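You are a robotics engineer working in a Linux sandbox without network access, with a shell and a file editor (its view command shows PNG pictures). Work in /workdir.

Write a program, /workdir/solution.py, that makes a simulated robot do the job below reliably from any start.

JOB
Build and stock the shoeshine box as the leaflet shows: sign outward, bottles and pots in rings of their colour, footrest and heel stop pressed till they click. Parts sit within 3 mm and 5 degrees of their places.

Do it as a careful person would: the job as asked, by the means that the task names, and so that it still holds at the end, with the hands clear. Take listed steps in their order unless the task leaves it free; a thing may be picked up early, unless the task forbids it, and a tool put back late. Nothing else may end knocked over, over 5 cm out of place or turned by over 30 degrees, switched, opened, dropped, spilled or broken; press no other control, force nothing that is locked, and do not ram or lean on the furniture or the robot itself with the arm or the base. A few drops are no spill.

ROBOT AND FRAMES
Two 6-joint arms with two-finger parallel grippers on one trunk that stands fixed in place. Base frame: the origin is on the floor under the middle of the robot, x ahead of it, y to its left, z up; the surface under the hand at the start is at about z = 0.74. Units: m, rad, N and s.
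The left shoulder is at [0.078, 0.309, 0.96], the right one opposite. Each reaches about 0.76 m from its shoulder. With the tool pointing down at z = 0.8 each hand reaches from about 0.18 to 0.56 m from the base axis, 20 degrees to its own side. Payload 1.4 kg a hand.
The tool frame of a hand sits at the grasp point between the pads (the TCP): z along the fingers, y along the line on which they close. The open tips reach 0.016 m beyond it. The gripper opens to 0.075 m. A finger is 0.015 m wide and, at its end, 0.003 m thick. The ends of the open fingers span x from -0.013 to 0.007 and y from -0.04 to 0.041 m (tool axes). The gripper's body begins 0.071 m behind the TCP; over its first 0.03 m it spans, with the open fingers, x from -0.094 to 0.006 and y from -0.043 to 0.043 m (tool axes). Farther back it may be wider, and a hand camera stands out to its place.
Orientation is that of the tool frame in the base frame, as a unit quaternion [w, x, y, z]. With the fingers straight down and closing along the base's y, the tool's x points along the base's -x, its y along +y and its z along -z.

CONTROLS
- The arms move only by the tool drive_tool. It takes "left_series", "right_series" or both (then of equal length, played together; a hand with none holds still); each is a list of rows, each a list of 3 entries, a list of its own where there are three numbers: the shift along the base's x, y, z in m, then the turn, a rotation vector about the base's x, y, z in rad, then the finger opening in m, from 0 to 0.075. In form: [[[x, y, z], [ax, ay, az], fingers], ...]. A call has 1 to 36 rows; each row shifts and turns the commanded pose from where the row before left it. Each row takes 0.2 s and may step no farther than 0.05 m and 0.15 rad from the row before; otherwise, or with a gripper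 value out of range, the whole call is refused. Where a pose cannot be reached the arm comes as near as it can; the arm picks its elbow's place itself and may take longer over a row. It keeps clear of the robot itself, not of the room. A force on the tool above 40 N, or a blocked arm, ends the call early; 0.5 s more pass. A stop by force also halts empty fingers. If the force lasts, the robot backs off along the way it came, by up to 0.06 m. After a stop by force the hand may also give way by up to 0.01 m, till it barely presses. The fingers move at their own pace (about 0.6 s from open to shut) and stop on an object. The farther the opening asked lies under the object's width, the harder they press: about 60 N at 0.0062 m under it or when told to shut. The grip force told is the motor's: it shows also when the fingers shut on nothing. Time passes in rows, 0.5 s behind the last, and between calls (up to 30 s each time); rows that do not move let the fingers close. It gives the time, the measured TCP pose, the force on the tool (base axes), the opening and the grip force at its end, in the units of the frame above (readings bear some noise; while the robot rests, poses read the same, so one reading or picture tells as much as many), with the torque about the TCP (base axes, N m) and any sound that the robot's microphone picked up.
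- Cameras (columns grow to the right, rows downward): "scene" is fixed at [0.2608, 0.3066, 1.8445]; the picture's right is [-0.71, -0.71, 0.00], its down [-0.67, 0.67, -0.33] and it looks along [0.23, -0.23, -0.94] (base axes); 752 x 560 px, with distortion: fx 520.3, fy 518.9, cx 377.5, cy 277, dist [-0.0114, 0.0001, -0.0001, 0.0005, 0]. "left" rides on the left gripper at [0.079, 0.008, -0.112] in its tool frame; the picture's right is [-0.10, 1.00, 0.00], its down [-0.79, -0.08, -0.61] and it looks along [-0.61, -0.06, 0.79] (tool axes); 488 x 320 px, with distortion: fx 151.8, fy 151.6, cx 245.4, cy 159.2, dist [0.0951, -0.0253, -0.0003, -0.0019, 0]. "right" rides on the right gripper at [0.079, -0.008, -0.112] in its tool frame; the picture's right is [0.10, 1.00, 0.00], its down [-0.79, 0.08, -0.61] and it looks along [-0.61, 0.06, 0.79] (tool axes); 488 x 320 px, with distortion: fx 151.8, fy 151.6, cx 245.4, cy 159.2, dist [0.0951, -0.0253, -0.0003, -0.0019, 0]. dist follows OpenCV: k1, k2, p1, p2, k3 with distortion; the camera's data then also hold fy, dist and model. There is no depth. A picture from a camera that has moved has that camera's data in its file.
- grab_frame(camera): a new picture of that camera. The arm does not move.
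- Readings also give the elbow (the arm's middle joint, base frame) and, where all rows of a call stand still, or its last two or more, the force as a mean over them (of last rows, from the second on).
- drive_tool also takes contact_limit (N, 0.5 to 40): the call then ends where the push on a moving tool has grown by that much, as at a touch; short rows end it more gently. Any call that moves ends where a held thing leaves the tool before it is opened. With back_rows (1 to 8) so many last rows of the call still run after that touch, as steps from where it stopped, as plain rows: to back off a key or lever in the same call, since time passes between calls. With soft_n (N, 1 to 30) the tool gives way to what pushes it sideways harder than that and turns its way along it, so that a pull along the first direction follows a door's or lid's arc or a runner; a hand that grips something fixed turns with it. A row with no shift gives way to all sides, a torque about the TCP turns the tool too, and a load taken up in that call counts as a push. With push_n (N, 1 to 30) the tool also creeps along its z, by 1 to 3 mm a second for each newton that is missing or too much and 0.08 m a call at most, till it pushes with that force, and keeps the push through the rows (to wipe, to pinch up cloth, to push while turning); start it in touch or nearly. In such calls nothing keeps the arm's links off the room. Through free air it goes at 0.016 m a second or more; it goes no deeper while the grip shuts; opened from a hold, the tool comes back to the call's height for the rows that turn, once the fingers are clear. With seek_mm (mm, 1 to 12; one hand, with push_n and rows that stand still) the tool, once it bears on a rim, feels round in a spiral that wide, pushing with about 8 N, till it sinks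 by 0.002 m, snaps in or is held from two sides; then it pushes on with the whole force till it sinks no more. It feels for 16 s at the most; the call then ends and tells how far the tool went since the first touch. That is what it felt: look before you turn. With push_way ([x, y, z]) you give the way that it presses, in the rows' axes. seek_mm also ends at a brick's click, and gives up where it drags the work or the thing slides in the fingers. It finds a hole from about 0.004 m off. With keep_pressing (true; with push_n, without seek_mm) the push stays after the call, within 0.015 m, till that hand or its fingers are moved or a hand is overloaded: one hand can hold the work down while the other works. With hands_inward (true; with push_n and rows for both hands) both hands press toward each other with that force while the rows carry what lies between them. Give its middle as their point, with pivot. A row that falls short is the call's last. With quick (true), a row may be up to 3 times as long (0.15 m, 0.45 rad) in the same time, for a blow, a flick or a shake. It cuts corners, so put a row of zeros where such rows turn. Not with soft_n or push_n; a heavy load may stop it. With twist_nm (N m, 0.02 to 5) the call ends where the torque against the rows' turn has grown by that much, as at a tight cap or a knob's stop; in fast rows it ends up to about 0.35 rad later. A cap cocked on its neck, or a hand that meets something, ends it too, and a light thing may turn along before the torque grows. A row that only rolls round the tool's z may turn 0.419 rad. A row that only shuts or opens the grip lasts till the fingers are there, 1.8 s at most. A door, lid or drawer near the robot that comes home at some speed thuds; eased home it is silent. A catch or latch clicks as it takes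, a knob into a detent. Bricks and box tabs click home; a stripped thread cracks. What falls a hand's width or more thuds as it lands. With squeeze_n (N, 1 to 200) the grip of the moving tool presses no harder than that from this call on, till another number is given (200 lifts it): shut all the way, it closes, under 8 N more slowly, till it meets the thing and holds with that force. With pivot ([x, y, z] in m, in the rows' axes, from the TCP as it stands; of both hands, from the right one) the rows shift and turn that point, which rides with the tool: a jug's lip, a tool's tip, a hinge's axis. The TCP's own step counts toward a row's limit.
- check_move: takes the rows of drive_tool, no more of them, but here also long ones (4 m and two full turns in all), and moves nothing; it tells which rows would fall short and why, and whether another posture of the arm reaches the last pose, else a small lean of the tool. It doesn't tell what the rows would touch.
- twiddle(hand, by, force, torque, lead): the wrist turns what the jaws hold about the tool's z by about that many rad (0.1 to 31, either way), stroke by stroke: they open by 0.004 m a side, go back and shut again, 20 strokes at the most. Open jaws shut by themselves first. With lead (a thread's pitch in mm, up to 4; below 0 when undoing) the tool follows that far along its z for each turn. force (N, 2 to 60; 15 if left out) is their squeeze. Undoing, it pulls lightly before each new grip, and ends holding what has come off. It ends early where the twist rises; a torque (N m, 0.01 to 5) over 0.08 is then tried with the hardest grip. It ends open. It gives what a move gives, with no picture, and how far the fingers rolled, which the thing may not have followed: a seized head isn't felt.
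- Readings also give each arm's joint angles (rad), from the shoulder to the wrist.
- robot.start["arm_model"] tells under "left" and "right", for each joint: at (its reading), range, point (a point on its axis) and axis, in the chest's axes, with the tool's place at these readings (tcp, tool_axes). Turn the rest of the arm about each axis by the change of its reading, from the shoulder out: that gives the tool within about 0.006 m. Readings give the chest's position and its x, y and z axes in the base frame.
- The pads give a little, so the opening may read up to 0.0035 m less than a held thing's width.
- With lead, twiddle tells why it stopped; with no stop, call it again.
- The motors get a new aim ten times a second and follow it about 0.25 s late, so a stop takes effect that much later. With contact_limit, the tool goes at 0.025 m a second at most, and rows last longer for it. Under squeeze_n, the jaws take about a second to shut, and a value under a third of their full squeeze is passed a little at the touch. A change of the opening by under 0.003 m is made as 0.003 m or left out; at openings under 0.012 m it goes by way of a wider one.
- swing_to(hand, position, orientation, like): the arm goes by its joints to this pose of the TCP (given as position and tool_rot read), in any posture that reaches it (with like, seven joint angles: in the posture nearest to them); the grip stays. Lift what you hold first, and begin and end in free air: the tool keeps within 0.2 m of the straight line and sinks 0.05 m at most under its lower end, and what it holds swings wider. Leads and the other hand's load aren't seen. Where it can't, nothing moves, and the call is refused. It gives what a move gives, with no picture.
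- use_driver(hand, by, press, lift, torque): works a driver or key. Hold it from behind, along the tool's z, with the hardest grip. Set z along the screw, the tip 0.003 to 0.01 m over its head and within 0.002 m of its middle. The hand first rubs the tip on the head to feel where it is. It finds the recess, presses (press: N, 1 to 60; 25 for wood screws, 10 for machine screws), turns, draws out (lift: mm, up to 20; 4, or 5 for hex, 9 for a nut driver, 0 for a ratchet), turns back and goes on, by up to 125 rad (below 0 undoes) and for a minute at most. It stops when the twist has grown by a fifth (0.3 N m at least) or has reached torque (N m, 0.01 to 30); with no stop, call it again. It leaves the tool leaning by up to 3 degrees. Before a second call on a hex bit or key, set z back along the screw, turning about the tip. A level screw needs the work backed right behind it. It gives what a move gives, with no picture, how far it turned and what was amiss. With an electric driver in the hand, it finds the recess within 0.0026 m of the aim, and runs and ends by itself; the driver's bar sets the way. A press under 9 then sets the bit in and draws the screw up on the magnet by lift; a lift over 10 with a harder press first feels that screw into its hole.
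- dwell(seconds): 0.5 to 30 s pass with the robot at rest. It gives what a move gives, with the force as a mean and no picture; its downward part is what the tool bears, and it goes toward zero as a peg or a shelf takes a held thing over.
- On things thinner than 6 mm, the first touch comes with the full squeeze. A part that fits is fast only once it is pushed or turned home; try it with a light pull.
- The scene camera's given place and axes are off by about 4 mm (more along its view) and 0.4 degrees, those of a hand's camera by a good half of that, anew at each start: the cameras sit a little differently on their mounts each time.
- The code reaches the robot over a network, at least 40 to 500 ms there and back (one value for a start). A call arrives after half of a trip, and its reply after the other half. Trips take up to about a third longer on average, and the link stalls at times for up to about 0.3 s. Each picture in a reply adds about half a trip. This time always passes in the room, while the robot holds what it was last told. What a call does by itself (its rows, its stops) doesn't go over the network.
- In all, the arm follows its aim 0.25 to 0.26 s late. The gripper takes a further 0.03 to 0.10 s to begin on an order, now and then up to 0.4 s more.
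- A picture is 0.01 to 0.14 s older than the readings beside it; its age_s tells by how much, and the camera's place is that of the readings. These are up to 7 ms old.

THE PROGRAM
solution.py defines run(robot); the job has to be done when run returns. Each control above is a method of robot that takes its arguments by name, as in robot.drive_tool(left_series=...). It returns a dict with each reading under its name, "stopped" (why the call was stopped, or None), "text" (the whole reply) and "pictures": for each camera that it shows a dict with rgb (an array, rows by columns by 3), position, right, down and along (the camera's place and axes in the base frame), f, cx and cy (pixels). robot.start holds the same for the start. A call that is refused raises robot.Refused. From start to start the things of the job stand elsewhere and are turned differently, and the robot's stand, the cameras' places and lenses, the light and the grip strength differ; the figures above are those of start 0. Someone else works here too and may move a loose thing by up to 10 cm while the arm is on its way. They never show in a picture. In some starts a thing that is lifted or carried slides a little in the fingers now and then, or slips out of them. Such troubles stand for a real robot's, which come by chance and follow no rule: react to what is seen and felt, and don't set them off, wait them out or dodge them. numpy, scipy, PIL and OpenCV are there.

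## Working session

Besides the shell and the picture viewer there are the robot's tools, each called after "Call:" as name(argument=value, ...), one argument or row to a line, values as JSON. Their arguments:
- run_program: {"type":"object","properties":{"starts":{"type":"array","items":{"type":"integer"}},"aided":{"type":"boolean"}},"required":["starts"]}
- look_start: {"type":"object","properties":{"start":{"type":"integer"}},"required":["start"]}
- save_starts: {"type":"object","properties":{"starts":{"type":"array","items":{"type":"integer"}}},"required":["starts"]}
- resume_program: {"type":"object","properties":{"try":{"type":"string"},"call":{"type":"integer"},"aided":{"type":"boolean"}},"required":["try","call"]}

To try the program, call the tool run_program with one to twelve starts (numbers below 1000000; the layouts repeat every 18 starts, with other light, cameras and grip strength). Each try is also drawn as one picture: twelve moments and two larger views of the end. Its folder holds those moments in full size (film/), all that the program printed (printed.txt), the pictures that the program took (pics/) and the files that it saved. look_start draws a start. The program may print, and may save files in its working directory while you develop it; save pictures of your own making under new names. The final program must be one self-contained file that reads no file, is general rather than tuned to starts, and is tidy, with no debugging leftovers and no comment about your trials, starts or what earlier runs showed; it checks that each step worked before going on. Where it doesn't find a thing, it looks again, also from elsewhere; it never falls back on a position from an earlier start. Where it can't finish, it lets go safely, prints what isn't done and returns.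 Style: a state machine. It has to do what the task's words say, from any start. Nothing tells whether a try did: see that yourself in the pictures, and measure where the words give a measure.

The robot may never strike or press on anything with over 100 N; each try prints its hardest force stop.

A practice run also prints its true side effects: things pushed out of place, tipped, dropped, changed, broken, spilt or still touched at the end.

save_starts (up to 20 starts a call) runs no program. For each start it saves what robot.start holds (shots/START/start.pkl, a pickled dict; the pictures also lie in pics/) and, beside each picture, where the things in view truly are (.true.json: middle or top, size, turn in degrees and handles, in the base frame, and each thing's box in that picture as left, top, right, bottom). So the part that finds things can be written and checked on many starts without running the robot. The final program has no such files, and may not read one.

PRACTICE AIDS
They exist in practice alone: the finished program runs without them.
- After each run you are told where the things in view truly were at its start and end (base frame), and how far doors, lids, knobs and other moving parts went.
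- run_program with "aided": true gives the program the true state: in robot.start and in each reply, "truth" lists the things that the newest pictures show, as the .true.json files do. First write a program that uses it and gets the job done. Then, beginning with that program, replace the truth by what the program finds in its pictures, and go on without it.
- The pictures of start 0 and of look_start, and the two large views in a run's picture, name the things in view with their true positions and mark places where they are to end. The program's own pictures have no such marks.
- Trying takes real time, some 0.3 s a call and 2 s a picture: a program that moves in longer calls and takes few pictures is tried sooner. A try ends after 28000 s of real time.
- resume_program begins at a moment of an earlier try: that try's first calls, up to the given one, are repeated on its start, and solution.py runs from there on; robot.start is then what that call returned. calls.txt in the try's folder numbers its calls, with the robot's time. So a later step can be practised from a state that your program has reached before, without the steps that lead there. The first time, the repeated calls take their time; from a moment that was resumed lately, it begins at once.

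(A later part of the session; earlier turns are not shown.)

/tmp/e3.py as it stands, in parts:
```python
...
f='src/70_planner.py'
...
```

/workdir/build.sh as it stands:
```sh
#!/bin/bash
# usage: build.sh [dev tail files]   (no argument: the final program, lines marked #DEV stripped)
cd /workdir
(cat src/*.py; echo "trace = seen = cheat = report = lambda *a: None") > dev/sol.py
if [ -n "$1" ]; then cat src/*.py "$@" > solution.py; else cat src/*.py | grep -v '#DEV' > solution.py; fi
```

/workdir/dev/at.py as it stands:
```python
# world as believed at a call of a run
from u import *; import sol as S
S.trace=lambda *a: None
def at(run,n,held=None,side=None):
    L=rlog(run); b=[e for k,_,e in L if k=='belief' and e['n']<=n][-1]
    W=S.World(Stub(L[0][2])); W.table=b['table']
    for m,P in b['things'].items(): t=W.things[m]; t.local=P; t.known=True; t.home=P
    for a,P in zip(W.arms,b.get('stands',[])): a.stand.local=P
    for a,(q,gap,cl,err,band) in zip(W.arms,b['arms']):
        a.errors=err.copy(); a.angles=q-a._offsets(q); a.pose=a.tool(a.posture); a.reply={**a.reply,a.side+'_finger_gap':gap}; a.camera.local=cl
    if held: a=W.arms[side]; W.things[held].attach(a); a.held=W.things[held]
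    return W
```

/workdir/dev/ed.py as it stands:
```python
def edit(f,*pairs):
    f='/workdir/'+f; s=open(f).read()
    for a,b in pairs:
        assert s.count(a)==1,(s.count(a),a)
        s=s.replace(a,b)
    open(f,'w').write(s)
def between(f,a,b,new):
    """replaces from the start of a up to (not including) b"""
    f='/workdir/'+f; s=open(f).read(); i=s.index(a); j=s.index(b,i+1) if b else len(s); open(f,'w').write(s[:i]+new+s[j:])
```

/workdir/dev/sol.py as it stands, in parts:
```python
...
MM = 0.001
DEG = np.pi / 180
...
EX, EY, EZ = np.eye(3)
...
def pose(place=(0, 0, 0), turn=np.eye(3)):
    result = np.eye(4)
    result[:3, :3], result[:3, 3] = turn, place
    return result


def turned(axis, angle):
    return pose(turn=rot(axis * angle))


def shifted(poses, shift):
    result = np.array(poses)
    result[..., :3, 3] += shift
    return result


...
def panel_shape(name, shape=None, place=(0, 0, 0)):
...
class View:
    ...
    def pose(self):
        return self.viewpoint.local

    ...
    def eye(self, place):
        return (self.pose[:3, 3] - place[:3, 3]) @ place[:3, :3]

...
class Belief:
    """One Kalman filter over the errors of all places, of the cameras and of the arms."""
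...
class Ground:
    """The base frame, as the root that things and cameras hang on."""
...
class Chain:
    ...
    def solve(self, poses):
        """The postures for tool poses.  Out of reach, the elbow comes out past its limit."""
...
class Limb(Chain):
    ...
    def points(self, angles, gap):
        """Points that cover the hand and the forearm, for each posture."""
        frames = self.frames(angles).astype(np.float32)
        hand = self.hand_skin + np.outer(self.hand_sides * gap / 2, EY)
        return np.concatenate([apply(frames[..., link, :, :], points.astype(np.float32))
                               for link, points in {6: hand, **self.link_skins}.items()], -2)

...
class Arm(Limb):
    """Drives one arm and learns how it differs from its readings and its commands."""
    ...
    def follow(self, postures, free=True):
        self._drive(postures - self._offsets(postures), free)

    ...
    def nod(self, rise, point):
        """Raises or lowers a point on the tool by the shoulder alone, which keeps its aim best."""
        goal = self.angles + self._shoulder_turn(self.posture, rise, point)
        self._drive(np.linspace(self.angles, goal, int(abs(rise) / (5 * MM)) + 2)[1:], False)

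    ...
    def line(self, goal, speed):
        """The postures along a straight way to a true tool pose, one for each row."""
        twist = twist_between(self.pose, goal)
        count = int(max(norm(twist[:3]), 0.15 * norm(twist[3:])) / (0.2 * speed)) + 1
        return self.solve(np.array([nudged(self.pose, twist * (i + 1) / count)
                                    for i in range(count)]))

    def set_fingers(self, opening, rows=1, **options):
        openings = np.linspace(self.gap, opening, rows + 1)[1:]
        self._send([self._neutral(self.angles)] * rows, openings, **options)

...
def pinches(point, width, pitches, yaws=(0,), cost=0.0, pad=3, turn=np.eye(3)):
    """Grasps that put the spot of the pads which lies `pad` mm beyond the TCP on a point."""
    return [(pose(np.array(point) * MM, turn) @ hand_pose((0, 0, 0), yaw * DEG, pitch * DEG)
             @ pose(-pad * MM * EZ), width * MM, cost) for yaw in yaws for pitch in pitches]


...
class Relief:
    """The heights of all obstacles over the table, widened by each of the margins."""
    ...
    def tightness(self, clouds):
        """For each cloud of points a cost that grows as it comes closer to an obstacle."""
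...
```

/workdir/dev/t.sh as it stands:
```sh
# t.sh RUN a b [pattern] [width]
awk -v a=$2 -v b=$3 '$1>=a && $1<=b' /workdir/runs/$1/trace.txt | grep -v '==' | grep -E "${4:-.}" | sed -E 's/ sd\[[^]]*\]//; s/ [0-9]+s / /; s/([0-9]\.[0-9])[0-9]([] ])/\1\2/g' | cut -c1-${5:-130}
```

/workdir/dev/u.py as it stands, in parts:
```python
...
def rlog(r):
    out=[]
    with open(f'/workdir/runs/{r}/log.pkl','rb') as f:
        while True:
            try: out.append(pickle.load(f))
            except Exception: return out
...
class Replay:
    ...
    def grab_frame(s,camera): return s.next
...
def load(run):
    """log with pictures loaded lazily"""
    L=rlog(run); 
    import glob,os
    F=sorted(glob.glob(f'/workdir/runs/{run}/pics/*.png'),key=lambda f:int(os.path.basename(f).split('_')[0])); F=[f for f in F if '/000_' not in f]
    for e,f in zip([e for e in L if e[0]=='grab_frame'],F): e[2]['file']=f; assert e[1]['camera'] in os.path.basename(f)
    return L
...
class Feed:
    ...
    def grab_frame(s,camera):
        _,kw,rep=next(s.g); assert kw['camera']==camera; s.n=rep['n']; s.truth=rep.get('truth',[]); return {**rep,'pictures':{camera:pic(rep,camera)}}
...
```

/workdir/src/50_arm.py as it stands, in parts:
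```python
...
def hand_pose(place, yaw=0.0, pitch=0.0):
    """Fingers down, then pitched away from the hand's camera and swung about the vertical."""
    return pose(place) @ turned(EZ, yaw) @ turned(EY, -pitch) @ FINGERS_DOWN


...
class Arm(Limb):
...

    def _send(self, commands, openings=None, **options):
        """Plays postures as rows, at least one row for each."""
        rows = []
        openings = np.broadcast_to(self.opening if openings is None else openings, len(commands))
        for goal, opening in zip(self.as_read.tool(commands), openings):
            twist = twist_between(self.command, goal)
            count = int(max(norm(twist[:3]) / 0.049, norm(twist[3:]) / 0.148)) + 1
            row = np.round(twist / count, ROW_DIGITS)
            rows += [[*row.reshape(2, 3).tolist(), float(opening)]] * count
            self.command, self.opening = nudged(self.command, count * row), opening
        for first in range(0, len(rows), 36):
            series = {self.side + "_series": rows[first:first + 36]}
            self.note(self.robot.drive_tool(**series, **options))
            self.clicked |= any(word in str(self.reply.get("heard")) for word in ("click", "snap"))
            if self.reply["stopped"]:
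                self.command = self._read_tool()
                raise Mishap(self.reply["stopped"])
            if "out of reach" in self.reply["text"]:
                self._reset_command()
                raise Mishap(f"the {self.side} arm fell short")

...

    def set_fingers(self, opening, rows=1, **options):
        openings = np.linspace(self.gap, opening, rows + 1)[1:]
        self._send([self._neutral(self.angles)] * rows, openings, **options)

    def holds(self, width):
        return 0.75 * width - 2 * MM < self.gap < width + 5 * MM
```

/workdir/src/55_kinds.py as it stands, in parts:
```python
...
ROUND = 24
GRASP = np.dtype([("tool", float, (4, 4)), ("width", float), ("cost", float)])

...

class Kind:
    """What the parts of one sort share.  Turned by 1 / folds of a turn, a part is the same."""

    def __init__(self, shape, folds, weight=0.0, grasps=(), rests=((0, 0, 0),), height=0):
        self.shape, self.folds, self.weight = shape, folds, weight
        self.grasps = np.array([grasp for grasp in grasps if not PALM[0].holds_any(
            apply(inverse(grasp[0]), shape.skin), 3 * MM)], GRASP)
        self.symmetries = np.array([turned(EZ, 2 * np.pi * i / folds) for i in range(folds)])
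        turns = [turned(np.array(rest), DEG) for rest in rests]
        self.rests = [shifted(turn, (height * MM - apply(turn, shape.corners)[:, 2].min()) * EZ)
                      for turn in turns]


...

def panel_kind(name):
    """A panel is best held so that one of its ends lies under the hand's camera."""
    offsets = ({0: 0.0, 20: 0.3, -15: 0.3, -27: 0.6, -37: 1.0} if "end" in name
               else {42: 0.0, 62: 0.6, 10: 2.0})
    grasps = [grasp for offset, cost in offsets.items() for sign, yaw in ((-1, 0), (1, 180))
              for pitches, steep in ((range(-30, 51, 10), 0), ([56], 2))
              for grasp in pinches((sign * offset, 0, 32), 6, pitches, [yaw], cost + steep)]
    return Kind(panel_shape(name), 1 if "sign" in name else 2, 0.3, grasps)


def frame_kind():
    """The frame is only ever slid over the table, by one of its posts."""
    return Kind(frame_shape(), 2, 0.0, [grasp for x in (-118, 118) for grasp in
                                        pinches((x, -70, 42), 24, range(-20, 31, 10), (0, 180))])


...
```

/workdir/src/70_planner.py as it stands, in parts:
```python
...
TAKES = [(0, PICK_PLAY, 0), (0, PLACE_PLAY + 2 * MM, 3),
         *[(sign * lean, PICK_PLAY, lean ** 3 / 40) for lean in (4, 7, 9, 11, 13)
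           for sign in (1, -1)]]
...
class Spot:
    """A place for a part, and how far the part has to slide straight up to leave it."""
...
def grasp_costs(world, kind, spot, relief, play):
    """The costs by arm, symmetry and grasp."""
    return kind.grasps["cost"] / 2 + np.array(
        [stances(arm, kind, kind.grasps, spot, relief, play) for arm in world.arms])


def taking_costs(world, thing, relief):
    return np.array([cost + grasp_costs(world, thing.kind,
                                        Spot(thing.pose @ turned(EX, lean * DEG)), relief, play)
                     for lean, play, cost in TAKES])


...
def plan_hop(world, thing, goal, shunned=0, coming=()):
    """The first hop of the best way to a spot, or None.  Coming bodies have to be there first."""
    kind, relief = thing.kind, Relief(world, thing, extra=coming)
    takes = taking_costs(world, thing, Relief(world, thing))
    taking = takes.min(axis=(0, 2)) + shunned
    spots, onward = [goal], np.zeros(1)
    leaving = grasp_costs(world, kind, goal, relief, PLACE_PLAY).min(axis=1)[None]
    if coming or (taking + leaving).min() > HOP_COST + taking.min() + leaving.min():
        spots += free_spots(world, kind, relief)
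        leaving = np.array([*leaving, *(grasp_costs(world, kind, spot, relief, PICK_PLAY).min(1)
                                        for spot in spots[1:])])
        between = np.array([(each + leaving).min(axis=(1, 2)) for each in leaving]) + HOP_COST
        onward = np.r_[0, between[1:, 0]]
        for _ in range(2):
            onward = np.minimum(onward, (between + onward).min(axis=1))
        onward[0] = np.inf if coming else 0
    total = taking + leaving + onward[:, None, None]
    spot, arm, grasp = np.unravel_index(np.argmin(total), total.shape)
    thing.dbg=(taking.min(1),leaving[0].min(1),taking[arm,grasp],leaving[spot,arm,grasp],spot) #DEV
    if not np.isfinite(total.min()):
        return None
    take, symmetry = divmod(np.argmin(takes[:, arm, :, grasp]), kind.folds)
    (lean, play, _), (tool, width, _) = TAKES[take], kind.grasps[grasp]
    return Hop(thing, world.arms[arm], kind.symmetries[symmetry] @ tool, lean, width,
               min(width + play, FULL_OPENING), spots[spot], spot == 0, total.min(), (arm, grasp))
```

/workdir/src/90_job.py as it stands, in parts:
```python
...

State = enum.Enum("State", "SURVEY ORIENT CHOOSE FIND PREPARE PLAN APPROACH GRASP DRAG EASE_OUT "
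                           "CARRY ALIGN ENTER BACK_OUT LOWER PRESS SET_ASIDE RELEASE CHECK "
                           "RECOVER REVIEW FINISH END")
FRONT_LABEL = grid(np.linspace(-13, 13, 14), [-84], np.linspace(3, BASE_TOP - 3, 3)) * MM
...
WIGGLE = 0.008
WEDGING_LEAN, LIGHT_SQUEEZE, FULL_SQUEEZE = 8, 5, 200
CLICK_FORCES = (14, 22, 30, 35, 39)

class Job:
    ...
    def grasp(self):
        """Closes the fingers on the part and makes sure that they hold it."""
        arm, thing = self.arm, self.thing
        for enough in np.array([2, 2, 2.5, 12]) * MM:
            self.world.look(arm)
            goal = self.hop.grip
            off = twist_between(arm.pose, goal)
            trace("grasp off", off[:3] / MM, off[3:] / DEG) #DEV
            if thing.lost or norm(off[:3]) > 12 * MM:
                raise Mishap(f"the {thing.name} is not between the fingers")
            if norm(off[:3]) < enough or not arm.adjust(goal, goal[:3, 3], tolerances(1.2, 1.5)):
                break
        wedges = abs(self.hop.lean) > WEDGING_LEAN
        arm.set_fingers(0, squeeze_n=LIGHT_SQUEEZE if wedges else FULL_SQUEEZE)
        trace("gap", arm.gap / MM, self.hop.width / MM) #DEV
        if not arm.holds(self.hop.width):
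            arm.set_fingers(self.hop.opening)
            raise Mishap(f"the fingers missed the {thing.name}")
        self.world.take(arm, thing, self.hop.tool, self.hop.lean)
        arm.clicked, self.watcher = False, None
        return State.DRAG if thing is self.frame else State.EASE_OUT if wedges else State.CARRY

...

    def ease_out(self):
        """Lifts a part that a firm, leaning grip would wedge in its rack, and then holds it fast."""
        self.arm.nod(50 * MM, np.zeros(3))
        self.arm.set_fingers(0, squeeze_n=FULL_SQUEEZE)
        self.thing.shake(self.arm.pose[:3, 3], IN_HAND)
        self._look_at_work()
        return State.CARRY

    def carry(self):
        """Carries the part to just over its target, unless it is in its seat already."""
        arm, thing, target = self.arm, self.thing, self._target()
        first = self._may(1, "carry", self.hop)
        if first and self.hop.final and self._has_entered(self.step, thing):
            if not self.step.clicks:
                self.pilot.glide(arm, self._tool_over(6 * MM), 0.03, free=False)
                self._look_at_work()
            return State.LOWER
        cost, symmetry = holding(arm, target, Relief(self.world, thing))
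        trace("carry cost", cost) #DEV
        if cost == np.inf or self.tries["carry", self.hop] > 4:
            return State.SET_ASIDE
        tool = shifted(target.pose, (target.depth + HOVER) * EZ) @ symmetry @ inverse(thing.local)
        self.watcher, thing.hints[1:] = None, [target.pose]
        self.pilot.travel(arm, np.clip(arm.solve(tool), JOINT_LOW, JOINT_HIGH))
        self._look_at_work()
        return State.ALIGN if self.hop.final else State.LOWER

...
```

```bash
cd /workdir/dev && export OMP_NUM_THREADS=1 OPENBLAS_NUM_THREADS=1; python fin.py 025 | cut -c1-260; for s in 5 23; do ./t.sh 025_start$s 60 125 'hop|mishap|grasp|gap|found|carry|view|text' 125 | head -32; echo; done
```

```text
025_start10 15 brush [-2.0, -2.0, -1.0] t0 y0
025_start11 18 brush [-1.0, -2.0, -1.0] t0 y0
025_start12 15 
025_start14 17 
025_start16 15 dauber 1 [-2.0, -1.5, 0.0] t0 y0
025_start17 11 
025_start22 15 brush [-2.0, -1.0, -1.0] t0 y-1
025_start23 1 
025_start5 1 
025_start7 18 dauber 2 [-1.9, 2.3, 0.0] t0 y0
025_start8 15 
025_start9 16 dauber 1 [-1.7, -2.0, 0.0] t0 y0; brush [-1.0, -2.0, -1.0] t0 y-1
83 hop left True 64.3 long panel [43.9 -0.0 34.3] 40.00
89    view left rack moved 0.59/0.51/0.30, long panel moved 0.58/0.53/1.00
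89 grasp off [-1.0 0.5 -0.2] [-0.3 0.1 0.2]
90 gap 7.7 6.00
93 carry cost 1.67
94    text stopped in row 22 (left hand): the held thing left the tool; the commanded pose is now the measured one
94 mishap stopped in row 22 (left hand): the held thing left the tool; the commanded pose is now the measured one
110 found long panel [0.6 0.4] [0.6 0.4 0.7] 1.00
110 hop left True 19.2 long panel [44.5 -0.0 33.7] 56.00
113    view left long panel 0.04/0.54/0.68, end panel 1 0.16/0.61/0.52
114    view left long panel 0.04/0.57/0.74, end panel 1 0.11/0.62/0.53, end panel 2 0.44/0.78/0.91
115    view right long panel 0.36/0.33/0.76
116    view None black bottle 0.42/0.27/0.73, white bottle 0.48/0.18/0.53
118    view left end panel 1 0.42/0.52/0.64
120 hop left True 19.0 long panel [44.5 -0.0 33.7] 56.00
123    view left long panel 0.07/0.52/0.70, end panel 2 0.45/0.79/0.94
124    view left long panel 0.08/0.51/0.70, end panel 2 0.43/0.78/0.92
125    view right long panel 0.37/0.33/0.75

90 hop left True 74.6 long panel [12.3 -0.0 33.9] 50.00
96    view left end panel 2 0.52/0.17/0.81
96 grasp off [1.0 2.4 2.6] [0.1 -0.0 0.2]
98    view left end panel 2 0.48/0.11/0.81
98 grasp off [1.3 2.0 2.5] [0.1 -0.1 0.2]
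100    view left end panel 2 0.56/0.16/0.80
100 grasp off [1.6 0.9 1.9] [-0.2 -0.4 0.0]
102    view left end panel 2 0.48/0.15/0.81
102 grasp off [1.9 1.3 1.2] [-0.2 -0.4 0.0]
103 gap 7.4 6.00
104    text stopped in row 16 (left hand): the held thing left the tool; the commanded pose is now the measured one
104 mishap stopped in row 16 (left hand): the held thing left the tool; the commanded pose is now the measured one
107    view left end panel 2 moved 0.73/0.52/0.49
107 found long panel [0.6 0.4] [0.6 0.3 0.7] 1.00
107 hop left True 36.9 long panel [-63.5 0.0 34.6] 30.00
110    view left long panel 0.16/0.27/1.00
111    view left long panel 0.15/0.26/1.00
111 found long panel [0.6 0.5] [0.6 0.5 0.7] 1.00
111 hop left True 71.2 long panel [-44.3 0.0 33.9] 50.00
114    view left long panel 0.42/0.65/0.78
115 hop left True 72.6 long panel [-63.9 0.0 34.3] 40.00
118    view left rack 0.42/0.48/0.59
120    view left long panel 0.15/0.66/0.74, end panel 2 moved 0.54/0.72/0.74
120 grasp off [-1.5 -0.9 -6.6] [-0.4 -0.2 -0.0]
122    view left long panel 0.16/0.71/0.76
122 grasp off [-3.4 0.8 -6.6] [-0.1 0.5 0.1]
122 mishap the long panel is not between the fingers
123 found long panel [0.6 0.5] [0.6 0.4 0.7] 1.00
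124    view left rack 0.27/0.25/0.53
```

```bash
cd /workdir/dev && export OMP_NUM_THREADS=1 OPENBLAS_NUM_THREADS=1; python ov.py 025_start5 1 - 89 93; cp ../v/ov.png ../v/a.png; python ov.py 025_start23 1 - 102 107; python - <<'E'
import cv2,numpy as np
a,b=cv2.imread('../v/a.png'),cv2.imread('../v/ov.png'); cv2.imwrite('../v/ov.png',cv2.resize(np.vstack([a,b]),None,fx=1.4,fy=1.4))
from u import *
for run,ks in (('025_start5',(88,90,91,92,94)),('025_start23',(101,103,104))):
    k=0
    for n,kw,e in rlog(run)[1:]:
        if n in('drive_tool','grab_frame','dwell','swing_to'): k+=1
        if n=='drive_tool' and k in ks: print(k,e['left_position'],e['left_wrist_force'],e['left_grip_force'],e['left_finger_gap'],e['left_joint angles'])
        if n=='grab_frame' and k in (89,93,102,107): print(k,[(t['centre'],t['tilt'],t['foot_top_z']) for t in e['truth'] if t['name']=='long panel'])
E
```

```text
(320, 976, 3)
(320, 976, 3)
88 [0.6347, 0.438, 0.7815] [5.0, -0.3, 0.6] 0.0 0.0262 [-0.106, 1.283, 0.0, 0.663, 0.89, 2.283, 1.442]
89 [([0.635, 0.485, 0.765], 0, [0.744, 0.786])]
90 [0.6348, 0.4372, 0.7772] [1.9, 0.6, -0.5] 4.1 0.0077 [-0.106, 1.283, 0.0, 0.681, 0.873, 2.281, 1.442]
91 [0.6347, 0.4411, 0.8128] [3.0, 1.0, -0.9] 4.3 0.0077 [-0.112, 1.208, 0.0, 0.695, 0.908, 2.285, 1.442]
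92 [0.6274, 0.441, 0.8104] [2.2, -0.7, 0.6] 53.5 0.0054 [-0.113, 1.21, 0.0, 0.695, 0.937, 2.288, 1.428]
93 [([0.628, 0.49, 0.787], 18, [0.74, 0.833])]
94 [0.546, 0.3091, 0.8376] [2.2, 0.1, 0.4] 38.2 0.0 [-0.038, 1.103, 0.0, 0.7, 1.26, 1.412, -0.38]
101 [0.6299, 0.4699, 0.7774] [3.9, 0.1, -0.5] 0.0 0.0263 [-0.119, 1.312, 0.0, 0.684, 0.812, 2.456, 1.405]
102 [([0.634, 0.485, 0.765], 2, [0.744, 0.786])]
103 [0.635, 0.4701, 0.7785] [5.8, 0.1, -0.7] 11.6 0.0074 [-0.119, 1.311, 0.0, 0.688, 0.785, 2.452, 1.405]
104 [0.6442, 0.4731, 0.8313] [2.5, -0.6, 1.0] 6.7 0.0 [-0.124, 1.199, 0.0, 0.721, 0.78, 2.443, 1.389]
107 [([0.629, 0.483, 0.759], 90, [0.756, 0.762])]
```

View /workdir/v/ov.png

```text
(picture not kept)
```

```bash
cd /workdir/dev && export OMP_NUM_THREADS=1 OPENBLAS_NUM_THREADS=1; grep -n "def rack_shape" -A16 ../src/20_shapes.py; cat > a1.py <<'E'
from at import *
for run,n in (('025_start5',89),('025_start23',102)):
    W=at(run,n); a=W.arms[0]; t=W.things['long panel']; R=S.Relief(W,t); print(run,a.stand.local[:3,3]*1e3,t.pose[:3,3]*1e3, 'elbow err',a.errors[0,2])
    P=t.pose if t.pose[1,0]>0 else t.pose@S.turned(S.EZ,np.pi)
    for off in (42,62,80,100):
        row=[]
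        for p in (30,40,50,56,62,68):
            g=S.pinches((-off,0,34),6,[p])[0][0]; o='-'
            for lean in range(0,20):
                q=a.solve(P@S.turned(S.EX,-lean*S.DEG)@g)
                if q[2]>-0.98: o='%d(%.0f)'%(lean,R.tightness(a.points(q[None],0.026))[0]); break
            row.append(o)
        print(off,row)
E
python a1.py
```

```text
209:def rack_shape(panels=()):
210-    shape = Shape("oak", 4, 9).prism(rectangle(88, 55), 0, 4)
211-    for x, (y, half) in itertools.product((-75, 75), ((-48, 4), (-20, 16), (20, 16), (48, 4))):
212-        shape.prism(rectangle(10, half, x, y), 4, 18, lids=(False, True))
213-    for name in panels:
214-        panel_shape(name, shape, RACK_SLOTS[name])
215-    return shape
216-
217-
218-def deck_shape():
219-    shape = Shape("birch", 3, 9).prism(rectangle(132, 84), 0, 8, rounding=1.3)
220-    for wells, radius in ((POT_WELLS.values(), 25.6), (BOTTLE_WELLS.values(), 20.6),
221-                          (DAUBER_WELLS, 13.3), ([(-ROD_X, 0), (ROD_X, 0)], 4.5)):
222-        for x, y in wells:
223-            shape.disc(x, y, 8, radius)
224-    return shape.stripe(51.4, 16.4, 0, 0, 8)
225-
025_start5 [ 44.14 300.6  960.45] [635.66 480.51 743.64] elbow err -0.013214326910026686
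42 ['13(2)', '13(2)', '13(5)', '14(inf)', '15(inf)', '17(inf)']
62 ['13(2)', '13(5)', '13(5)', '14(inf)', '16(inf)', '18(inf)']
80 ['13(2)', '13(5)', '14(inf)', '15(inf)', '17(inf)', '-']
100 ['13(2)', '13(5)', '15(inf)', '16(inf)', '19(inf)', '-']
025_start23 [ 44.55 299.36 959.95] [636.39 477.93 743.8 ] elbow err -0.011803211261800714
42 ['13(5)', '13(5)', '13(12)', '13(inf)', '15(inf)', '16(inf)']
62 ['13(5)', '13(5)', '13(5)', '14(inf)', '16(inf)', '18(inf)']
80 ['13(2)', '13(2)', '14(12)', '15(inf)', '17(inf)', '-']
100 ['13(2)', '13(2)', '15(inf)', '16(inf)', '19(inf)', '-']
```

```bash
cd /workdir/dev && cat t5.py; cat lim.py; cat resync.py | head -30
```

```text
trace = seen = cheat = report = lambda *a: None
def run(robot):
    arm = Arm(robot, "left", Ground(Belief()))
    def show(s):
        r = robot.grab_frame(camera="left")
        print(s, arm.gap, arm.reply["left_grip_force"], arm.reply["left_wrist_force"], arm.reply["left_position"], [(t["centre"], t["tilt"]) for t in r["truth"] if t["name"] == "long panel"])
    try:
        if UP: arm.nod(UP * MM, np.zeros(3)); show("up")
        arm.set_fingers(0, squeeze_n=SQ); arm.set_fingers(0, rows=5); show("shut")
        arm.follow(paced(arm, arm.raised(np.tile(arm.posture, (8, 1)), np.linspace(0, 0.03, 8)), 0.04), False); show("lift")
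        arm.set_fingers(0, squeeze_n=200); show("firm")
    except Mishap as m: show(str(m))
_T['limit']=2000

def run(robot):
    _T['r'] = _Rec(robot); _T['f'] = open('trace.txt', 'w')
    w = World(robot); a = w.arms[0]; p = Pilot(w)
    def lag(t): print(t, np.round((a.as_read.solve(a.command) - a.angles) * 1e3))
    q = high_posture(a, -20, 0.3, 10)
    a.follow(paced(a, np.array([a.posture, q]), 0.2)); lag('before')
    try: a.follow(paced(a, np.array([a.posture, q + (0, 0, -0.3, 0.7, 0, 0)]), 0.2))
    except Exception as e: print(type(e), e, a.reply['text'][:200].replace('\n', '|'))
    lag('after'); print(a.angles)
    a.follow(paced(a, np.array([a.posture, q]), 0.2)); lag('back')
    a.follow(paced(a, np.array([a.posture, high_posture(a, 0, 0.25, 0)]), 0.2)); a.follow(paced(a, np.array([a.posture, q]), 0.2)); lag('again')
```

```bash
cd /workdir && cat > dev/t5.py <<'E'

trace = seen = cheat = report = lambda *a: None
def run(robot):
    arm = Arm(robot, "left", Ground(Belief()))
    def show(s):
        r = robot.grab_frame(camera="left")
        print(s, arm.gap, arm.reply["left_wrist_force"], arm.reply["left_position"], [(t["centre"], t["tilt"], t["foot_top_z"]) for t in r["truth"] if t["name"] == "long panel"])
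    def go(d): arm.follow(arm.line(shifted(arm.pose, np.array(d) * MM), 0.03), False)
    try:
        go((0, 15, 0)); arm.nod(11 * MM, np.zeros(3)); show("up")
        arm.set_fingers(0); show("shut")
        go((0, -56, 0)); show("slid")
        arm.nod(15 * MM, np.zeros(3)); show("lift")
        arm.nod(25 * MM, np.zeros(3)); show("lift")
    except Mishap as m: show(str(m))
E
./build.sh dev/t5.py
```

```text
(no output)
```

Call:
resume_program(
  try="025_start5",
  call=88,
  aided=true,
)

```text
start 5: the program crashed; ended at 201 s after 0 calls; force stops 0; side effects: sb back is still touched; picture: runs/026_start5/film.png
truly, at the start (base frame, m): box frame middle [0.486, 0.185, 0.811], turned -84.0 degrees; sign panel middle [0.555, 0.485, 0.765], turned -90.0 degrees; long panel middle [0.635, 0.485, 0.765], turned -90.0 degrees; end panel middle [0.595, 0.56, 0.765], turned -90.0 degrees; end panel middle [0.595, 0.41, 0.765], turned -90.0 degrees; brown dye bottle middle [0.488, -0.174, 0.787], turned -83.0 degrees; black dye bottle middle [0.629, 0.023, 0.787], turned 47.0 degrees; white dye bottle middle [0.577, 0.007, 0.787], turned 90.0 degrees; round dauber middle [0.379, -0.026, 0.788], turned 107.0 degrees; round dauber middle [0.505, 0.006, 0.788], turned -64.0 degrees; black cream pot middle [0.652, -0.249, 0.777], turned 15.0 degrees; red cream pot middle [0.425, -0.172, 0.777], turned 134.0 degrees; brown cream pot middle [0.419, -0.244, 0.777], turned 156.0 degrees; well deck middle [0.405, 0.485, 0.76], turned -90.0 degrees; buffing brush middle [0.524, -0.109, 0.755], turned -8.0 degrees; pillar middle [0.316, -0.006, 0.775], turned -107.0 degrees
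truly, at the end (base frame, m): box frame middle [0.486, 0.185, 0.811], turned -84.0 degrees; sign panel middle [0.416, 0.179, 0.773], turned -84.0 degrees; long panel middle [0.635, 0.485, 0.765], turned -90.0 degrees; end panel middle [0.595, 0.56, 0.765], turned -90.0 degrees; end panel middle [0.595, 0.41, 0.765], turned -90.0 degrees; brown dye bottle middle [0.488, -0.174, 0.787], turned -83.0 degrees; black dye bottle middle [0.629, 0.023, 0.787], turned 47.0 degrees; white dye bottle middle [0.577, 0.007, 0.787], turned 90.0 degrees; round dauber middle [0.379, -0.026, 0.788], turned 107.0 degrees; round dauber middle [0.505, 0.006, 0.788], turned -64.0 degrees; black cream pot middle [0.652, -0.249, 0.777], turned 15.0 degrees; red cream pot middle [0.425, -0.172, 0.777], turned 134.0 degrees; brown cream pot middle [0.419, -0.244, 0.777], turned 156.0 degrees; well deck middle [0.405, 0.485, 0.76], turned -90.0 degrees; buffing brush middle [0.524, -0.109, 0.755], turned -8.0 degrees; pillar middle [0.316, -0.006, 0.775], turned -107.0 degrees
Traceback (most recent call last):
  File "solution.py", line 2744, in run
    arm = Arm(robot, "left", Ground(Belief()))
  File "solution.py", line 1089, in __init__
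    self.camera = Node(self, camera_pose(robot.start["pictures"][side]), spread(2.5, 0.25))
                                         ~~~~~~~~~~~~~~~~~~~~~~~^^^^^^
KeyError: 'left'
```

```bash
cd /workdir && sed -i 's/^    arm = Arm(robot/    robot.start["pictures"] = robot.grab_frame(camera="left")["pictures"]\n    arm = Arm(robot/' dev/t5.py && ./build.sh dev/t5.py; sed -n 86,90p runs/025_start5/calls.txt | cut -c1-100
```

```text
86 197.7 s drive_tool
87 197.7 s grab_frame
88 201.2 s drive_tool
89 201.3 s grab_frame
90 203.2 s drive_tool
```

Call:
resume_program(
  try="025_start5",
  call=88,
  aided=true,
)

```text
start 5: the program ran to its end; ended at 217 s after 12 calls; force stops 0; side effects: sb back is still touched; picture: runs/027_start5/film.png
truly, at the start (base frame, m): box frame middle [0.486, 0.185, 0.811], turned -84.0 degrees; sign panel middle [0.555, 0.485, 0.765], turned -90.0 degrees; long panel middle [0.635, 0.485, 0.765], turned -90.0 degrees; end panel middle [0.595, 0.56, 0.765], turned -90.0 degrees; end panel middle [0.595, 0.41, 0.765], turned -90.0 degrees; brown dye bottle middle [0.488, -0.174, 0.787], turned -83.0 degrees; black dye bottle middle [0.629, 0.023, 0.787], turned 47.0 degrees; white dye bottle middle [0.577, 0.007, 0.787], turned 90.0 degrees; round dauber middle [0.379, -0.026, 0.788], turned 107.0 degrees; round dauber middle [0.505, 0.006, 0.788], turned -64.0 degrees; black cream pot middle [0.652, -0.249, 0.777], turned 15.0 degrees; red cream pot middle [0.425, -0.172, 0.777], turned 134.0 degrees; brown cream pot middle [0.419, -0.244, 0.777], turned 156.0 degrees; well deck middle [0.405, 0.485, 0.76], turned -90.0 degrees; buffing brush middle [0.524, -0.109, 0.755], turned -8.0 degrees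; pillar middle [0.316, -0.006, 0.775], turned -107.0 degrees
truly, at the end (base frame, m): box frame middle [0.486, 0.185, 0.811], turned -84.0 degrees; sign panel middle [0.416, 0.179, 0.773], turned -84.0 degrees; long panel middle [0.632, 0.485, 0.766], turned -90.0 degrees; end panel middle [0.595, 0.56, 0.765], turned -90.0 degrees; end panel middle [0.595, 0.41, 0.765], turned -90.0 degrees; brown dye bottle middle [0.488, -0.174, 0.787], turned -83.0 degrees; black dye bottle middle [0.629, 0.023, 0.787], turned 47.0 degrees; white dye bottle middle [0.577, 0.007, 0.787], turned 90.0 degrees; round dauber middle [0.379, -0.026, 0.788], turned 107.0 degrees; round dauber middle [0.505, 0.006, 0.788], turned -64.0 degrees; red cream pot middle [0.425, -0.172, 0.777], turned 134.0 degrees; well deck middle [0.405, 0.485, 0.76], turned -90.0 degrees; pillar middle [0.451, -0.02, 0.775], turned 111.0 degrees; footrest middle [0.333, 0.178, 0.749], turned -84.0 degrees; leaflet middle [0.809, 0.1, 0.873], turned -91.0 degrees
up 0.0262 [4.6, -0.4, -0.2] [0.6332, 0.4571, 0.7889] [([0.635, 0.485, 0.765], 0, [0.744, 0.786])]
shut 0.0054 [4.4, 0.0, 1.0] [0.6316, 0.4574, 0.7886] [([0.633, 0.485, 0.765], 9, [0.744, 0.786])]
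slid 0.0058 [1.1, 10.1, 0.8] [0.6336, 0.449, 0.7887] [([0.633, 0.485, 0.766], 10, [0.744, 0.787])]
lift 0.0054 [1.7, 1.5, 0.3] [0.6332, 0.4532, 0.7906] [([0.632, 0.485, 0.766], 10, [0.745, 0.787])]
lift 0.0054 [9.0, 0.4, -1.0] [0.6323, 0.4546, 0.7913] [([0.632, 0.485, 0.766], 11, [0.745, 0.788])]
```

```bash
cd /workdir && python - <<'E'
s=open('dev/t5.py').read(); i=s.index('        go((0, 15'); j=s.index('    except')
open('dev/t5.py','w').write(s[:i]+'''        go((0, 15, 0)); arm.nod(9 * MM, np.zeros(3)); show("up")
        arm.set_fingers(0, squeeze_n=6); show("shut")
        y = arm.pose[1, 3] - 0.056
        for i in range(3):
            d = (y - arm.pose[1, 3]) / MM
            if d < -4: go((0, d - 8 * i, 0)); show("slid")
        arm.nod(35 * MM, np.zeros(3)); show("lift")
        arm.nod(25 * MM, np.zeros(3)); show("lift")
        arm.set_fingers(0, squeeze_n=200); show("firm")
'''+s[j:])
E
./build.sh dev/t5.py; python -c "
import pickle; s=pickle.load(open('shots/5/start.pkl','rb')); print([j['range'] for j in s['arm_model']['left']['joints']])"
```

```text
Traceback (most recent call last):
  File "<string>", line 2, in <module>
    import pickle; s=pickle.load(open('shots/5/start.pkl','rb')); print([j['range'] for j in s['arm_model']['left']['joints']])
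                                                                                             ~~~~~~~~~~~~~~~~~~~~~~^^^^^^^^^^
KeyError: 'joints'
```

Call:
resume_program(
  try="025_start5",
  call=88,
  aided=true,
)

```text
start 5: the program ran to its end; ended at 214 s after 10 calls; force stops 0; side effects: none; picture: runs/028_start5/film.png
truly, at the start (base frame, m): box frame middle [0.486, 0.185, 0.811], turned -84.0 degrees; sign panel middle [0.555, 0.485, 0.765], turned -90.0 degrees; long panel middle [0.635, 0.485, 0.765], turned -90.0 degrees; end panel middle [0.595, 0.56, 0.765], turned -90.0 degrees; end panel middle [0.595, 0.41, 0.765], turned -90.0 degrees; brown dye bottle middle [0.488, -0.174, 0.787], turned -83.0 degrees; black dye bottle middle [0.629, 0.023, 0.787], turned 47.0 degrees; white dye bottle middle [0.577, 0.007, 0.787], turned 90.0 degrees; round dauber middle [0.379, -0.026, 0.788], turned 107.0 degrees; round dauber middle [0.505, 0.006, 0.788], turned -64.0 degrees; black cream pot middle [0.652, -0.249, 0.777], turned 15.0 degrees; red cream pot middle [0.425, -0.172, 0.777], turned 134.0 degrees; brown cream pot middle [0.419, -0.244, 0.777], turned 156.0 degrees; well deck middle [0.405, 0.485, 0.76], turned -90.0 degrees; buffing brush middle [0.524, -0.109, 0.755], turned -8.0 degrees; pillar middle [0.316, -0.006, 0.775], turned -107.0 degrees
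truly, at the end (base frame, m): box frame middle [0.486, 0.185, 0.811], turned -84.0 degrees; sign panel middle [0.416, 0.179, 0.773], turned -84.0 degrees; long panel middle [0.634, 0.458, 0.765], turned -90.0 degrees; end panel middle [0.595, 0.56, 0.765], turned -90.0 degrees; end panel middle [0.595, 0.41, 0.765], turned -90.0 degrees; black dye bottle middle [0.629, 0.023, 0.787], turned 47.0 degrees; white dye bottle middle [0.577, 0.007, 0.787], turned 90.0 degrees; round dauber middle [0.379, -0.026, 0.788], turned 107.0 degrees; round dauber middle [0.505, 0.006, 0.788], turned -64.0 degrees; red cream pot middle [0.425, -0.172, 0.777], turned 134.0 degrees; well deck middle [0.405, 0.485, 0.76], turned -90.0 degrees; buffing brush middle [0.524, -0.109, 0.755], turned -8.0 degrees; pillar middle [0.316, -0.006, 0.775], turned -107.0 degrees; pillar middle [0.451, -0.02, 0.775], turned 111.0 degrees; footrest middle [0.333, 0.178, 0.749], turned -84.0 degrees; leaflet middle [0.809, 0.1, 0.873], turned -91.0 degrees
up 0.0262 [-0.2, -0.6, -0.1] [0.6338, 0.4568, 0.7895] [([0.635, 0.485, 0.765], 0, [0.744, 0.786])]
shut 0.0102 [0.2, 0.2, -0.3] [0.6336, 0.457, 0.7896] [([0.634, 0.485, 0.765], 5, [0.744, 0.786])]
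slid 0.0061 [-0.8, 4.1, 0.3] [0.6333, 0.4333, 0.7956] [([0.632, 0.484, 0.77], 10, [0.742, 0.798])]
stopped in row 12 (left hand): the held thing left the tool; the commanded pose is now the measured one 0.0 [-4.2, 0.3, 0.3] [0.6307, 0.3958, 0.7982] [([0.634, 0.458, 0.765], 0, [0.744, 0.786])]
```

```bash
cd /workdir && ./build.sh dev/rec.py dev/lim.py; cd dev; export OMP_NUM_THREADS=1 OPENBLAS_NUM_THREADS=1; cat > a1.py <<'E'
from at import *; import glob
s=pickle.load(open('../shots/5/start.pkl','rb')); m=s['arm_model']['left']; print({k:v for k,v in m.items() if k=='range'} or m)
o=[]
for r in sorted(glob.glob('../runs/02[15]_*')):
    L=rlog(r.split('/')[-1]); b=[e for k,_,e in L if k=='belief' and e['n']<90][-1]; n=int(r.split('start')[1])
    o.append((n%18,n,round(b['stands'][0][0,3]*1e3),round(b['stands'][1][0,3]*1e3)))
print(sorted(set(o)))
W=at('025_start5',89); a=W.arms[0]; t=W.things['long panel']; R=S.Relief(W,t)
P=t.pose if t.pose[1,0]>0 else t.pose@S.turned(S.EZ,np.pi)
for yaw in (0,180):
  for off in (-100,-42,0,50,100):
    row=[]
    for p in (-30,-15,0,15,30,40,50):
        g=S.pinches((off,0,34),6,[p],[yaw])[0][0]; o='-'
        for lean in np.arange(0,20,.5):
            q=a.solve(P@S.turned(S.EX,-lean*S.DEG)@g)
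            if q[2]>-1.15: o='%.1f(%.0f)'%(lean,R.tightness(a.points(q[None],0.026))[0])+'!'*int(abs(q[5])>1.99); break
        row.append(o)
    print(yaw,off,*row)
E
python a1.py
```

```text
{'range': [[-2.58309, 3.01942], [-1.53589, 2.05949], [0.0, 0.0], [0.03491, 3.05433], [-1.53589, 1.53589], [0.03491, 3.10669], [-2.05949, 2.05949]]}
[(0, 0, 59, 54), (1, 1, 54, 65), (2, 2, 42, 69), (3, 3, 61, 63), (4, 4, 63, 61), (4, 22, 62, 61), (5, 5, 43, 78), (5, 5, 44, 77), (5, 23, 44, 76), (6, 6, 53, 66), (7, 7, 68, 58), (8, 8, 52, 61), (8, 8, 53, 61), (9, 9, 52, 67), (10, 10, 63, 58), (11, 11, 61, 58), (12, 12, 65, 53), (13, 13, 67, 59), (14, 14, 65, 58), (15, 15, 54, 68), (16, 16, 51, 67), (17, 17, 58, 53)]
0 -100 - 19.5(inf) 14.5(5) 12.0(2) 11.5(2) 11.5(2) 13.0(12)
0 -42 - - 18.5(inf) 14.0(2) 12.0(2) 11.0(2) 11.5(2)
0 0 - - - 16.5(2) 13.0(2) 12.0(2) 11.0(2)
0 50 - - - - 16.0(12) 13.5(2) 12.0(5)
0 100 - - - - 19.5(inf) 16.5(12) 14.5(12)
180 -100 14.5(inf) 12.0(5) 12.0(2) 13.5(2) 17.0(12) - -
180 -42 13.0(inf) 12.0(5) 13.5(2) 16.5(5) - - -
180 0 13.0(inf) 13.5(5) 15.5(2) 19.5(5) - - -
180 50 14.0(inf) 15.5(12) 18.5(inf) - - - -
180 100 16.5(inf) 19.0(inf) - - - - -
```

```bash
cd /workdir && python - <<'E'
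s=open('dev/t5.py').read(); i=s.index('        go((0, 15'); j=s.index('    except')
open('dev/t5.py','w').write(s[:i]+'''        z = arm.pose[2, 3] + 0.017
        go((0, 15, 20))
        for i in range(3):
            if abs(z - arm.pose[2, 3]) > MM: arm.nod(z - arm.pose[2, 3], np.zeros(3))
        show("up")
        arm.set_fingers(0); show("shut")
        arm.nod(30 * MM, np.zeros(3)); show("lift")
        arm.nod(50 * MM, np.zeros(3)); show("lift")
'''+s[j:])
E
./build.sh dev/t5.py
```

```text
(no output)
```

Call:
resume_program(
  try="025_start5",
  call=88,
  aided=true,
)

```text
start 5: the program ran to its end; ended at 216 s after 11 calls; force stops 0; side effects: sb back is still touched; picture: runs/029_start5/film.png
truly, at the start (base frame, m): box frame middle [0.486, 0.185, 0.811], turned -84.0 degrees; sign panel middle [0.555, 0.485, 0.765], turned -90.0 degrees; long panel middle [0.635, 0.485, 0.765], turned -90.0 degrees; end panel middle [0.595, 0.56, 0.765], turned -90.0 degrees; end panel middle [0.595, 0.41, 0.765], turned -90.0 degrees; brown dye bottle middle [0.488, -0.174, 0.787], turned -83.0 degrees; black dye bottle middle [0.629, 0.023, 0.787], turned 47.0 degrees; white dye bottle middle [0.577, 0.007, 0.787], turned 90.0 degrees; round dauber middle [0.379, -0.026, 0.788], turned 107.0 degrees; round dauber middle [0.505, 0.006, 0.788], turned -64.0 degrees; black cream pot middle [0.652, -0.249, 0.777], turned 15.0 degrees; red cream pot middle [0.425, -0.172, 0.777], turned 134.0 degrees; brown cream pot middle [0.419, -0.244, 0.777], turned 156.0 degrees; well deck middle [0.405, 0.485, 0.76], turned -90.0 degrees; buffing brush middle [0.524, -0.109, 0.755], turned -8.0 degrees; pillar middle [0.316, -0.006,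 0.775], turned -107.0 degrees
truly, at the end (base frame, m): box frame middle [0.486, 0.185, 0.811], turned -84.0 degrees; sign panel middle [0.416, 0.179, 0.773], turned -84.0 degrees; long panel middle [0.649, 0.488, 0.845], turned -91.0 degrees; end panel middle [0.595, 0.56, 0.765], turned -90.0 degrees; end panel middle [0.595, 0.41, 0.765], turned -90.0 degrees; black dye bottle middle [0.629, 0.023, 0.787], turned 47.0 degrees; white dye bottle middle [0.577, 0.007, 0.787], turned 90.0 degrees; round dauber middle [0.379, -0.026, 0.788], turned 107.0 degrees; round dauber middle [0.505, 0.006, 0.788], turned -64.0 degrees; red cream pot middle [0.425, -0.172, 0.777], turned 134.0 degrees; well deck middle [0.405, 0.485, 0.76], turned -90.0 degrees; buffing brush middle [0.524, -0.109, 0.755], turned -8.0 degrees; pillar middle [0.316, -0.006, 0.775], turned -107.0 degrees; pillar middle [0.451, -0.02, 0.775], turned 111.0 degrees; footrest middle [0.333, 0.178, 0.749], turned -84.0 degrees; leaflet middle [0.809, 0.1, 0.873], turned -91.0 degrees
up 0.0262 [3.0, -0.3, -0.4] [0.6269, 0.4556, 0.7969] [([0.635, 0.485, 0.765], 0, [0.744, 0.786])]
shut 0.0045 [-0.2, 0.1, 0.4] [0.6307, 0.4551, 0.7975] [([0.633, 0.485, 0.765], 8, [0.744, 0.786])]
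lift 0.0042 [1.6, -0.8, -0.4] [0.6335, 0.4567, 0.8255] [([0.637, 0.486, 0.792], 10, [0.767, 0.817])]
lift 0.0042 [5.7, -0.3, -0.6] [0.6415, 0.4579, 0.8766] [([0.649, 0.488, 0.845], 15, [0.822, 0.868])]
```

```bash
cd /workdir/dev && export OMP_NUM_THREADS=1 OPENBLAS_NUM_THREADS=1; cat > e2.py <<'E'
from ed import *
between('src/90_job.py','    def ease_out(self):','    def carry(self):','')
edit('src/90_job.py',('''GRASP DRAG EASE_OUT "
                           "CARRY ALIGN ENTER BACK_OUT LOWER PRESS SET_ASIDE RELEASE CHECK "
                           "RECOVER REVIEW FINISH END")''','''GRASP DRAG CARRY ALIGN "
                           "ENTER BACK_OUT LOWER PRESS SET_ASIDE RELEASE CHECK RECOVER REVIEW "
                           "FINISH END")'''),
('WEDGING_LEAN, LIGHT_SQUEEZE, FULL_SQUEEZE = 8, 5, 200\n',''),
('''        wedges = abs(self.hop.lean) > WEDGING_LEAN
        arm.set_fingers(0, squeeze_n=LIGHT_SQUEEZE if wedges else FULL_SQUEEZE)
''','''        arm.set_fingers(0)
'''),(' else State.EASE_OUT if wedges else',' else'),('0, squeeze_n=FULL_SQUEEZE)','0)'))
edit('src/50_arm.py',('def set_fingers(self, opening, rows=1, **options):','def set_fingers(self, opening, rows=1):'),
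('* rows, openings, **options)','* rows, openings)'),('openings=None, **options):','openings=None):'),('(**series, **options)','(**series)'),
('0.75 * width - 2 * MM <','0.75 * width - 2.5 * MM <'))
between('src/55_kinds.py','GRASP = np.dtype','class Kind:','''GRASP = np.dtype([("tool", float, (4, 4)), ("width", float), ("cost", float), ("lean", float)])


def pinches(point, width, pitches, yaws=(0,), cost=0.0, pad=3, turn=np.eye(3), most_lean=13):
    """Grasps that put the spot of the pads which lies `pad` mm beyond the TCP on a point."""
    return [(pose(np.array(point) * MM, turn) @ hand_pose((0, 0, 0), yaw * DEG, pitch * DEG)
             @ pose(-pad * MM * EZ), width * MM, cost, most_lean)
            for yaw in yaws for pitch in pitches]


''')
between('src/55_kinds.py','def panel_kind','def frame_kind','''def panel_kind(name):
    """A panel is best held so that one of its ends lies under the hand's camera.  A hand that
    has to lean takes it with the very fingertips, as a full grip would wedge it in the rack."""
    offsets = ({0: 0.0, 20: 0.3, -15: 0.3, -27: 0.6, -37: 1.0} if "end" in name
               else {42: 0.0, 62: 0.6, 10: 2.0})
    grasps = []
    for (offset, cost), (sign, yaw) in itertools.product(offsets.items(), ((-1, 0), (1, 180))):
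        grasps += pinches((sign * offset, 0, 32), 6, range(-30, 51, 10), [yaw], cost, most_lean=7)
        grasps += pinches((sign * offset, 0, 37), 6, (25, 40), [yaw], cost + 12, 16, most_lean=15)
    return Kind(panel_shape(name), 1 if "sign" in name else 2, 0.3, grasps)


''')
edit('src/70_planner.py',('(4, 7, 9, 11, 13)','(4, 7, 9, 11, 13, 15)'),
('''    return np.array([cost + grasp_costs(world, thing.kind,
                                        Spot(thing.pose @ turned(EX, lean * DEG)), relief, play)
                     for lean, play, cost in TAKES])''','''    kind = thing.kind
    return np.array([
        grasp_costs(world, kind, Spot(thing.pose @ turned(EX, lean * DEG)), relief, play)
        + np.where(abs(lean) > kind.grasps["lean"], np.inf, cost) for lean, play, cost in TAKES])'''),
('(tool, width, _) = TAKES','(tool, width, *_) = TAKES'))
E
python e2.py; cd ..; ./build.sh dev/rec.py dev/lim.py; cd dev; python p1.py 5 2; ./t.sh 025_start16 575 600 . 140 | tail -16; echo; ./t.sh 025_start17 330 420 'hop|mishap|grasp|gap|found|carry|check|seated|entered' 125 | head -40
```

```text
5 early heel stop L115@-12 1+1/40|lonl L40@52 42+8 lean11|blat R40@-2 0+1 L20@-1 0+0 25s
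2 bruh L50@-22 4+4 lean-4 20s
577 align [3.8 2.5 -1.4] [0.8 -0.9 0.0] 8.8 fit 0.95
579 align [0.5 0.6 0.1] [0.2 0.3 0.0] 1.5 fit 0.96
581 entered 8.1 fit 0.95
581 straighten [0.2 -0.3 0.0] [0.6 -0.0 -0.0] 0.8 fit 0.95
583 seated 57.3 fit 0.95
583 straighten [-0.1 -0.4 0.0] [0.3 0.0 0.0] 0.5 fit 0.95
585 seated 17.9 fit 0.96
585 straighten [-0.4 -0.6 0.0] [0.4 -0.1 -0.0] 0.8 fit 0.96
587    view right pillar 2 0.88/0.28/0.80
587 seated 2.1 fit 0.88
587 straighten [0.5 0.1 0.0] [0.4 -0.2 0.0] 1.1 fit 0.88
589    view right pillar 2 0.90/0.26/0.79
589 seated 0.5 fit 0.90
592 check [0.0 -0.0 -0.4] [0.1 0.0 0.0] fit 0.95
594 found footrest [0.8 0.8] [0.2 0.0 0.7] 1.00
596 found footrest [0.8 0.5] [0.2 0.0 0.7] 1.00

334 entered 6.0 fit 0.8 err[-0.0 0.3 -0.3] tilt 1
336 seated 31.9 fit 0.7 err[0.0 0.9 -0.0] tilt 0
338 seated 2.9 fit 0.8 err[0.1 0.6 -0.1] tilt 0
340 seated 0.2 fit 0.8 err[0.2 1.0 0.0] tilt 1
343 check [0.5 -1.1 0.1] [-0.4 0.1 0.0] fit 0.8 err[0.3 1.1 -0.1] tilt 0
343 hop right True 2.3 black pot [-2.3 0.0 68.9] 50.00
349 grasp off [0.5 3.4 0.1] [0.2 -0.1 0.0]
351 grasp off [0.1 0.7 -0.7] [-0.3 0.0 -0.6]
352 gap 39.0 40.00
353 carry cost 1.10
363 entered 4.5 fit 0.6 err[-0.2 2.0 -0.7] tilt 1
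365 seated 31.7 fit 0.7 err[-0.2 1.4 -0.3] tilt 1
367 seated 4.0 nofit err[-0.4 1.0 -0.0] tilt 1
373 seated 2.2 nofit err[-0.4 0.9 -0.8] tilt 1
376 seated -0.0 nofit err[0.6 1.8 -0.1] tilt 1
381 check [0.0 0.8 -0.0] [0.4 0.6 0.0] fit 0.8 err[0.2 0.6 0.1] tilt 0
383 found white bottle [0.6 0.5] [0.6 -0.0 0.7] 1.00
383 hop right True 0.4 brown pot [-1.0 -0.3 69.8] 20.00
388 grasp off [-0.1 -0.9 0.5] [-0.0 0.1 -0.0]
389 gap 38.5 40.00
390 carry cost 0.35
396 entered 4.9 fit 0.9 err[0.3 0.5 -0.2] tilt 1
398 seated 32.9 fit 0.8 err[0.0 -0.5 -0.2] tilt 0
400 seated 2.8 fit 0.8 err[0.3 -1.1 -0.4] tilt 0
404 seated 0.7 fit 0.8 err[-0.0 -1.2 -0.5] tilt 1
407 check [1.5 0.5 -0.2] [-0.0 -0.0 -0.0] fit 0.8 err[0.5 -1.0 0.0] tilt 0
407 hop left True 0.2 brown bottle [-0.3 0.5 93.0] 10.00
412 found white bottle [0.7 0.6] [0.3 -0.1 0.7] 1.00
412 hop left True 0.4 brown bottle [-0.5 0.9 92.8] 20.00
417 grasp off [-0.6 -0.4 -1.4] [-0.0 0.2 -0.0]
418 gap 21.5 22.00
419 carry cost 0.33
```

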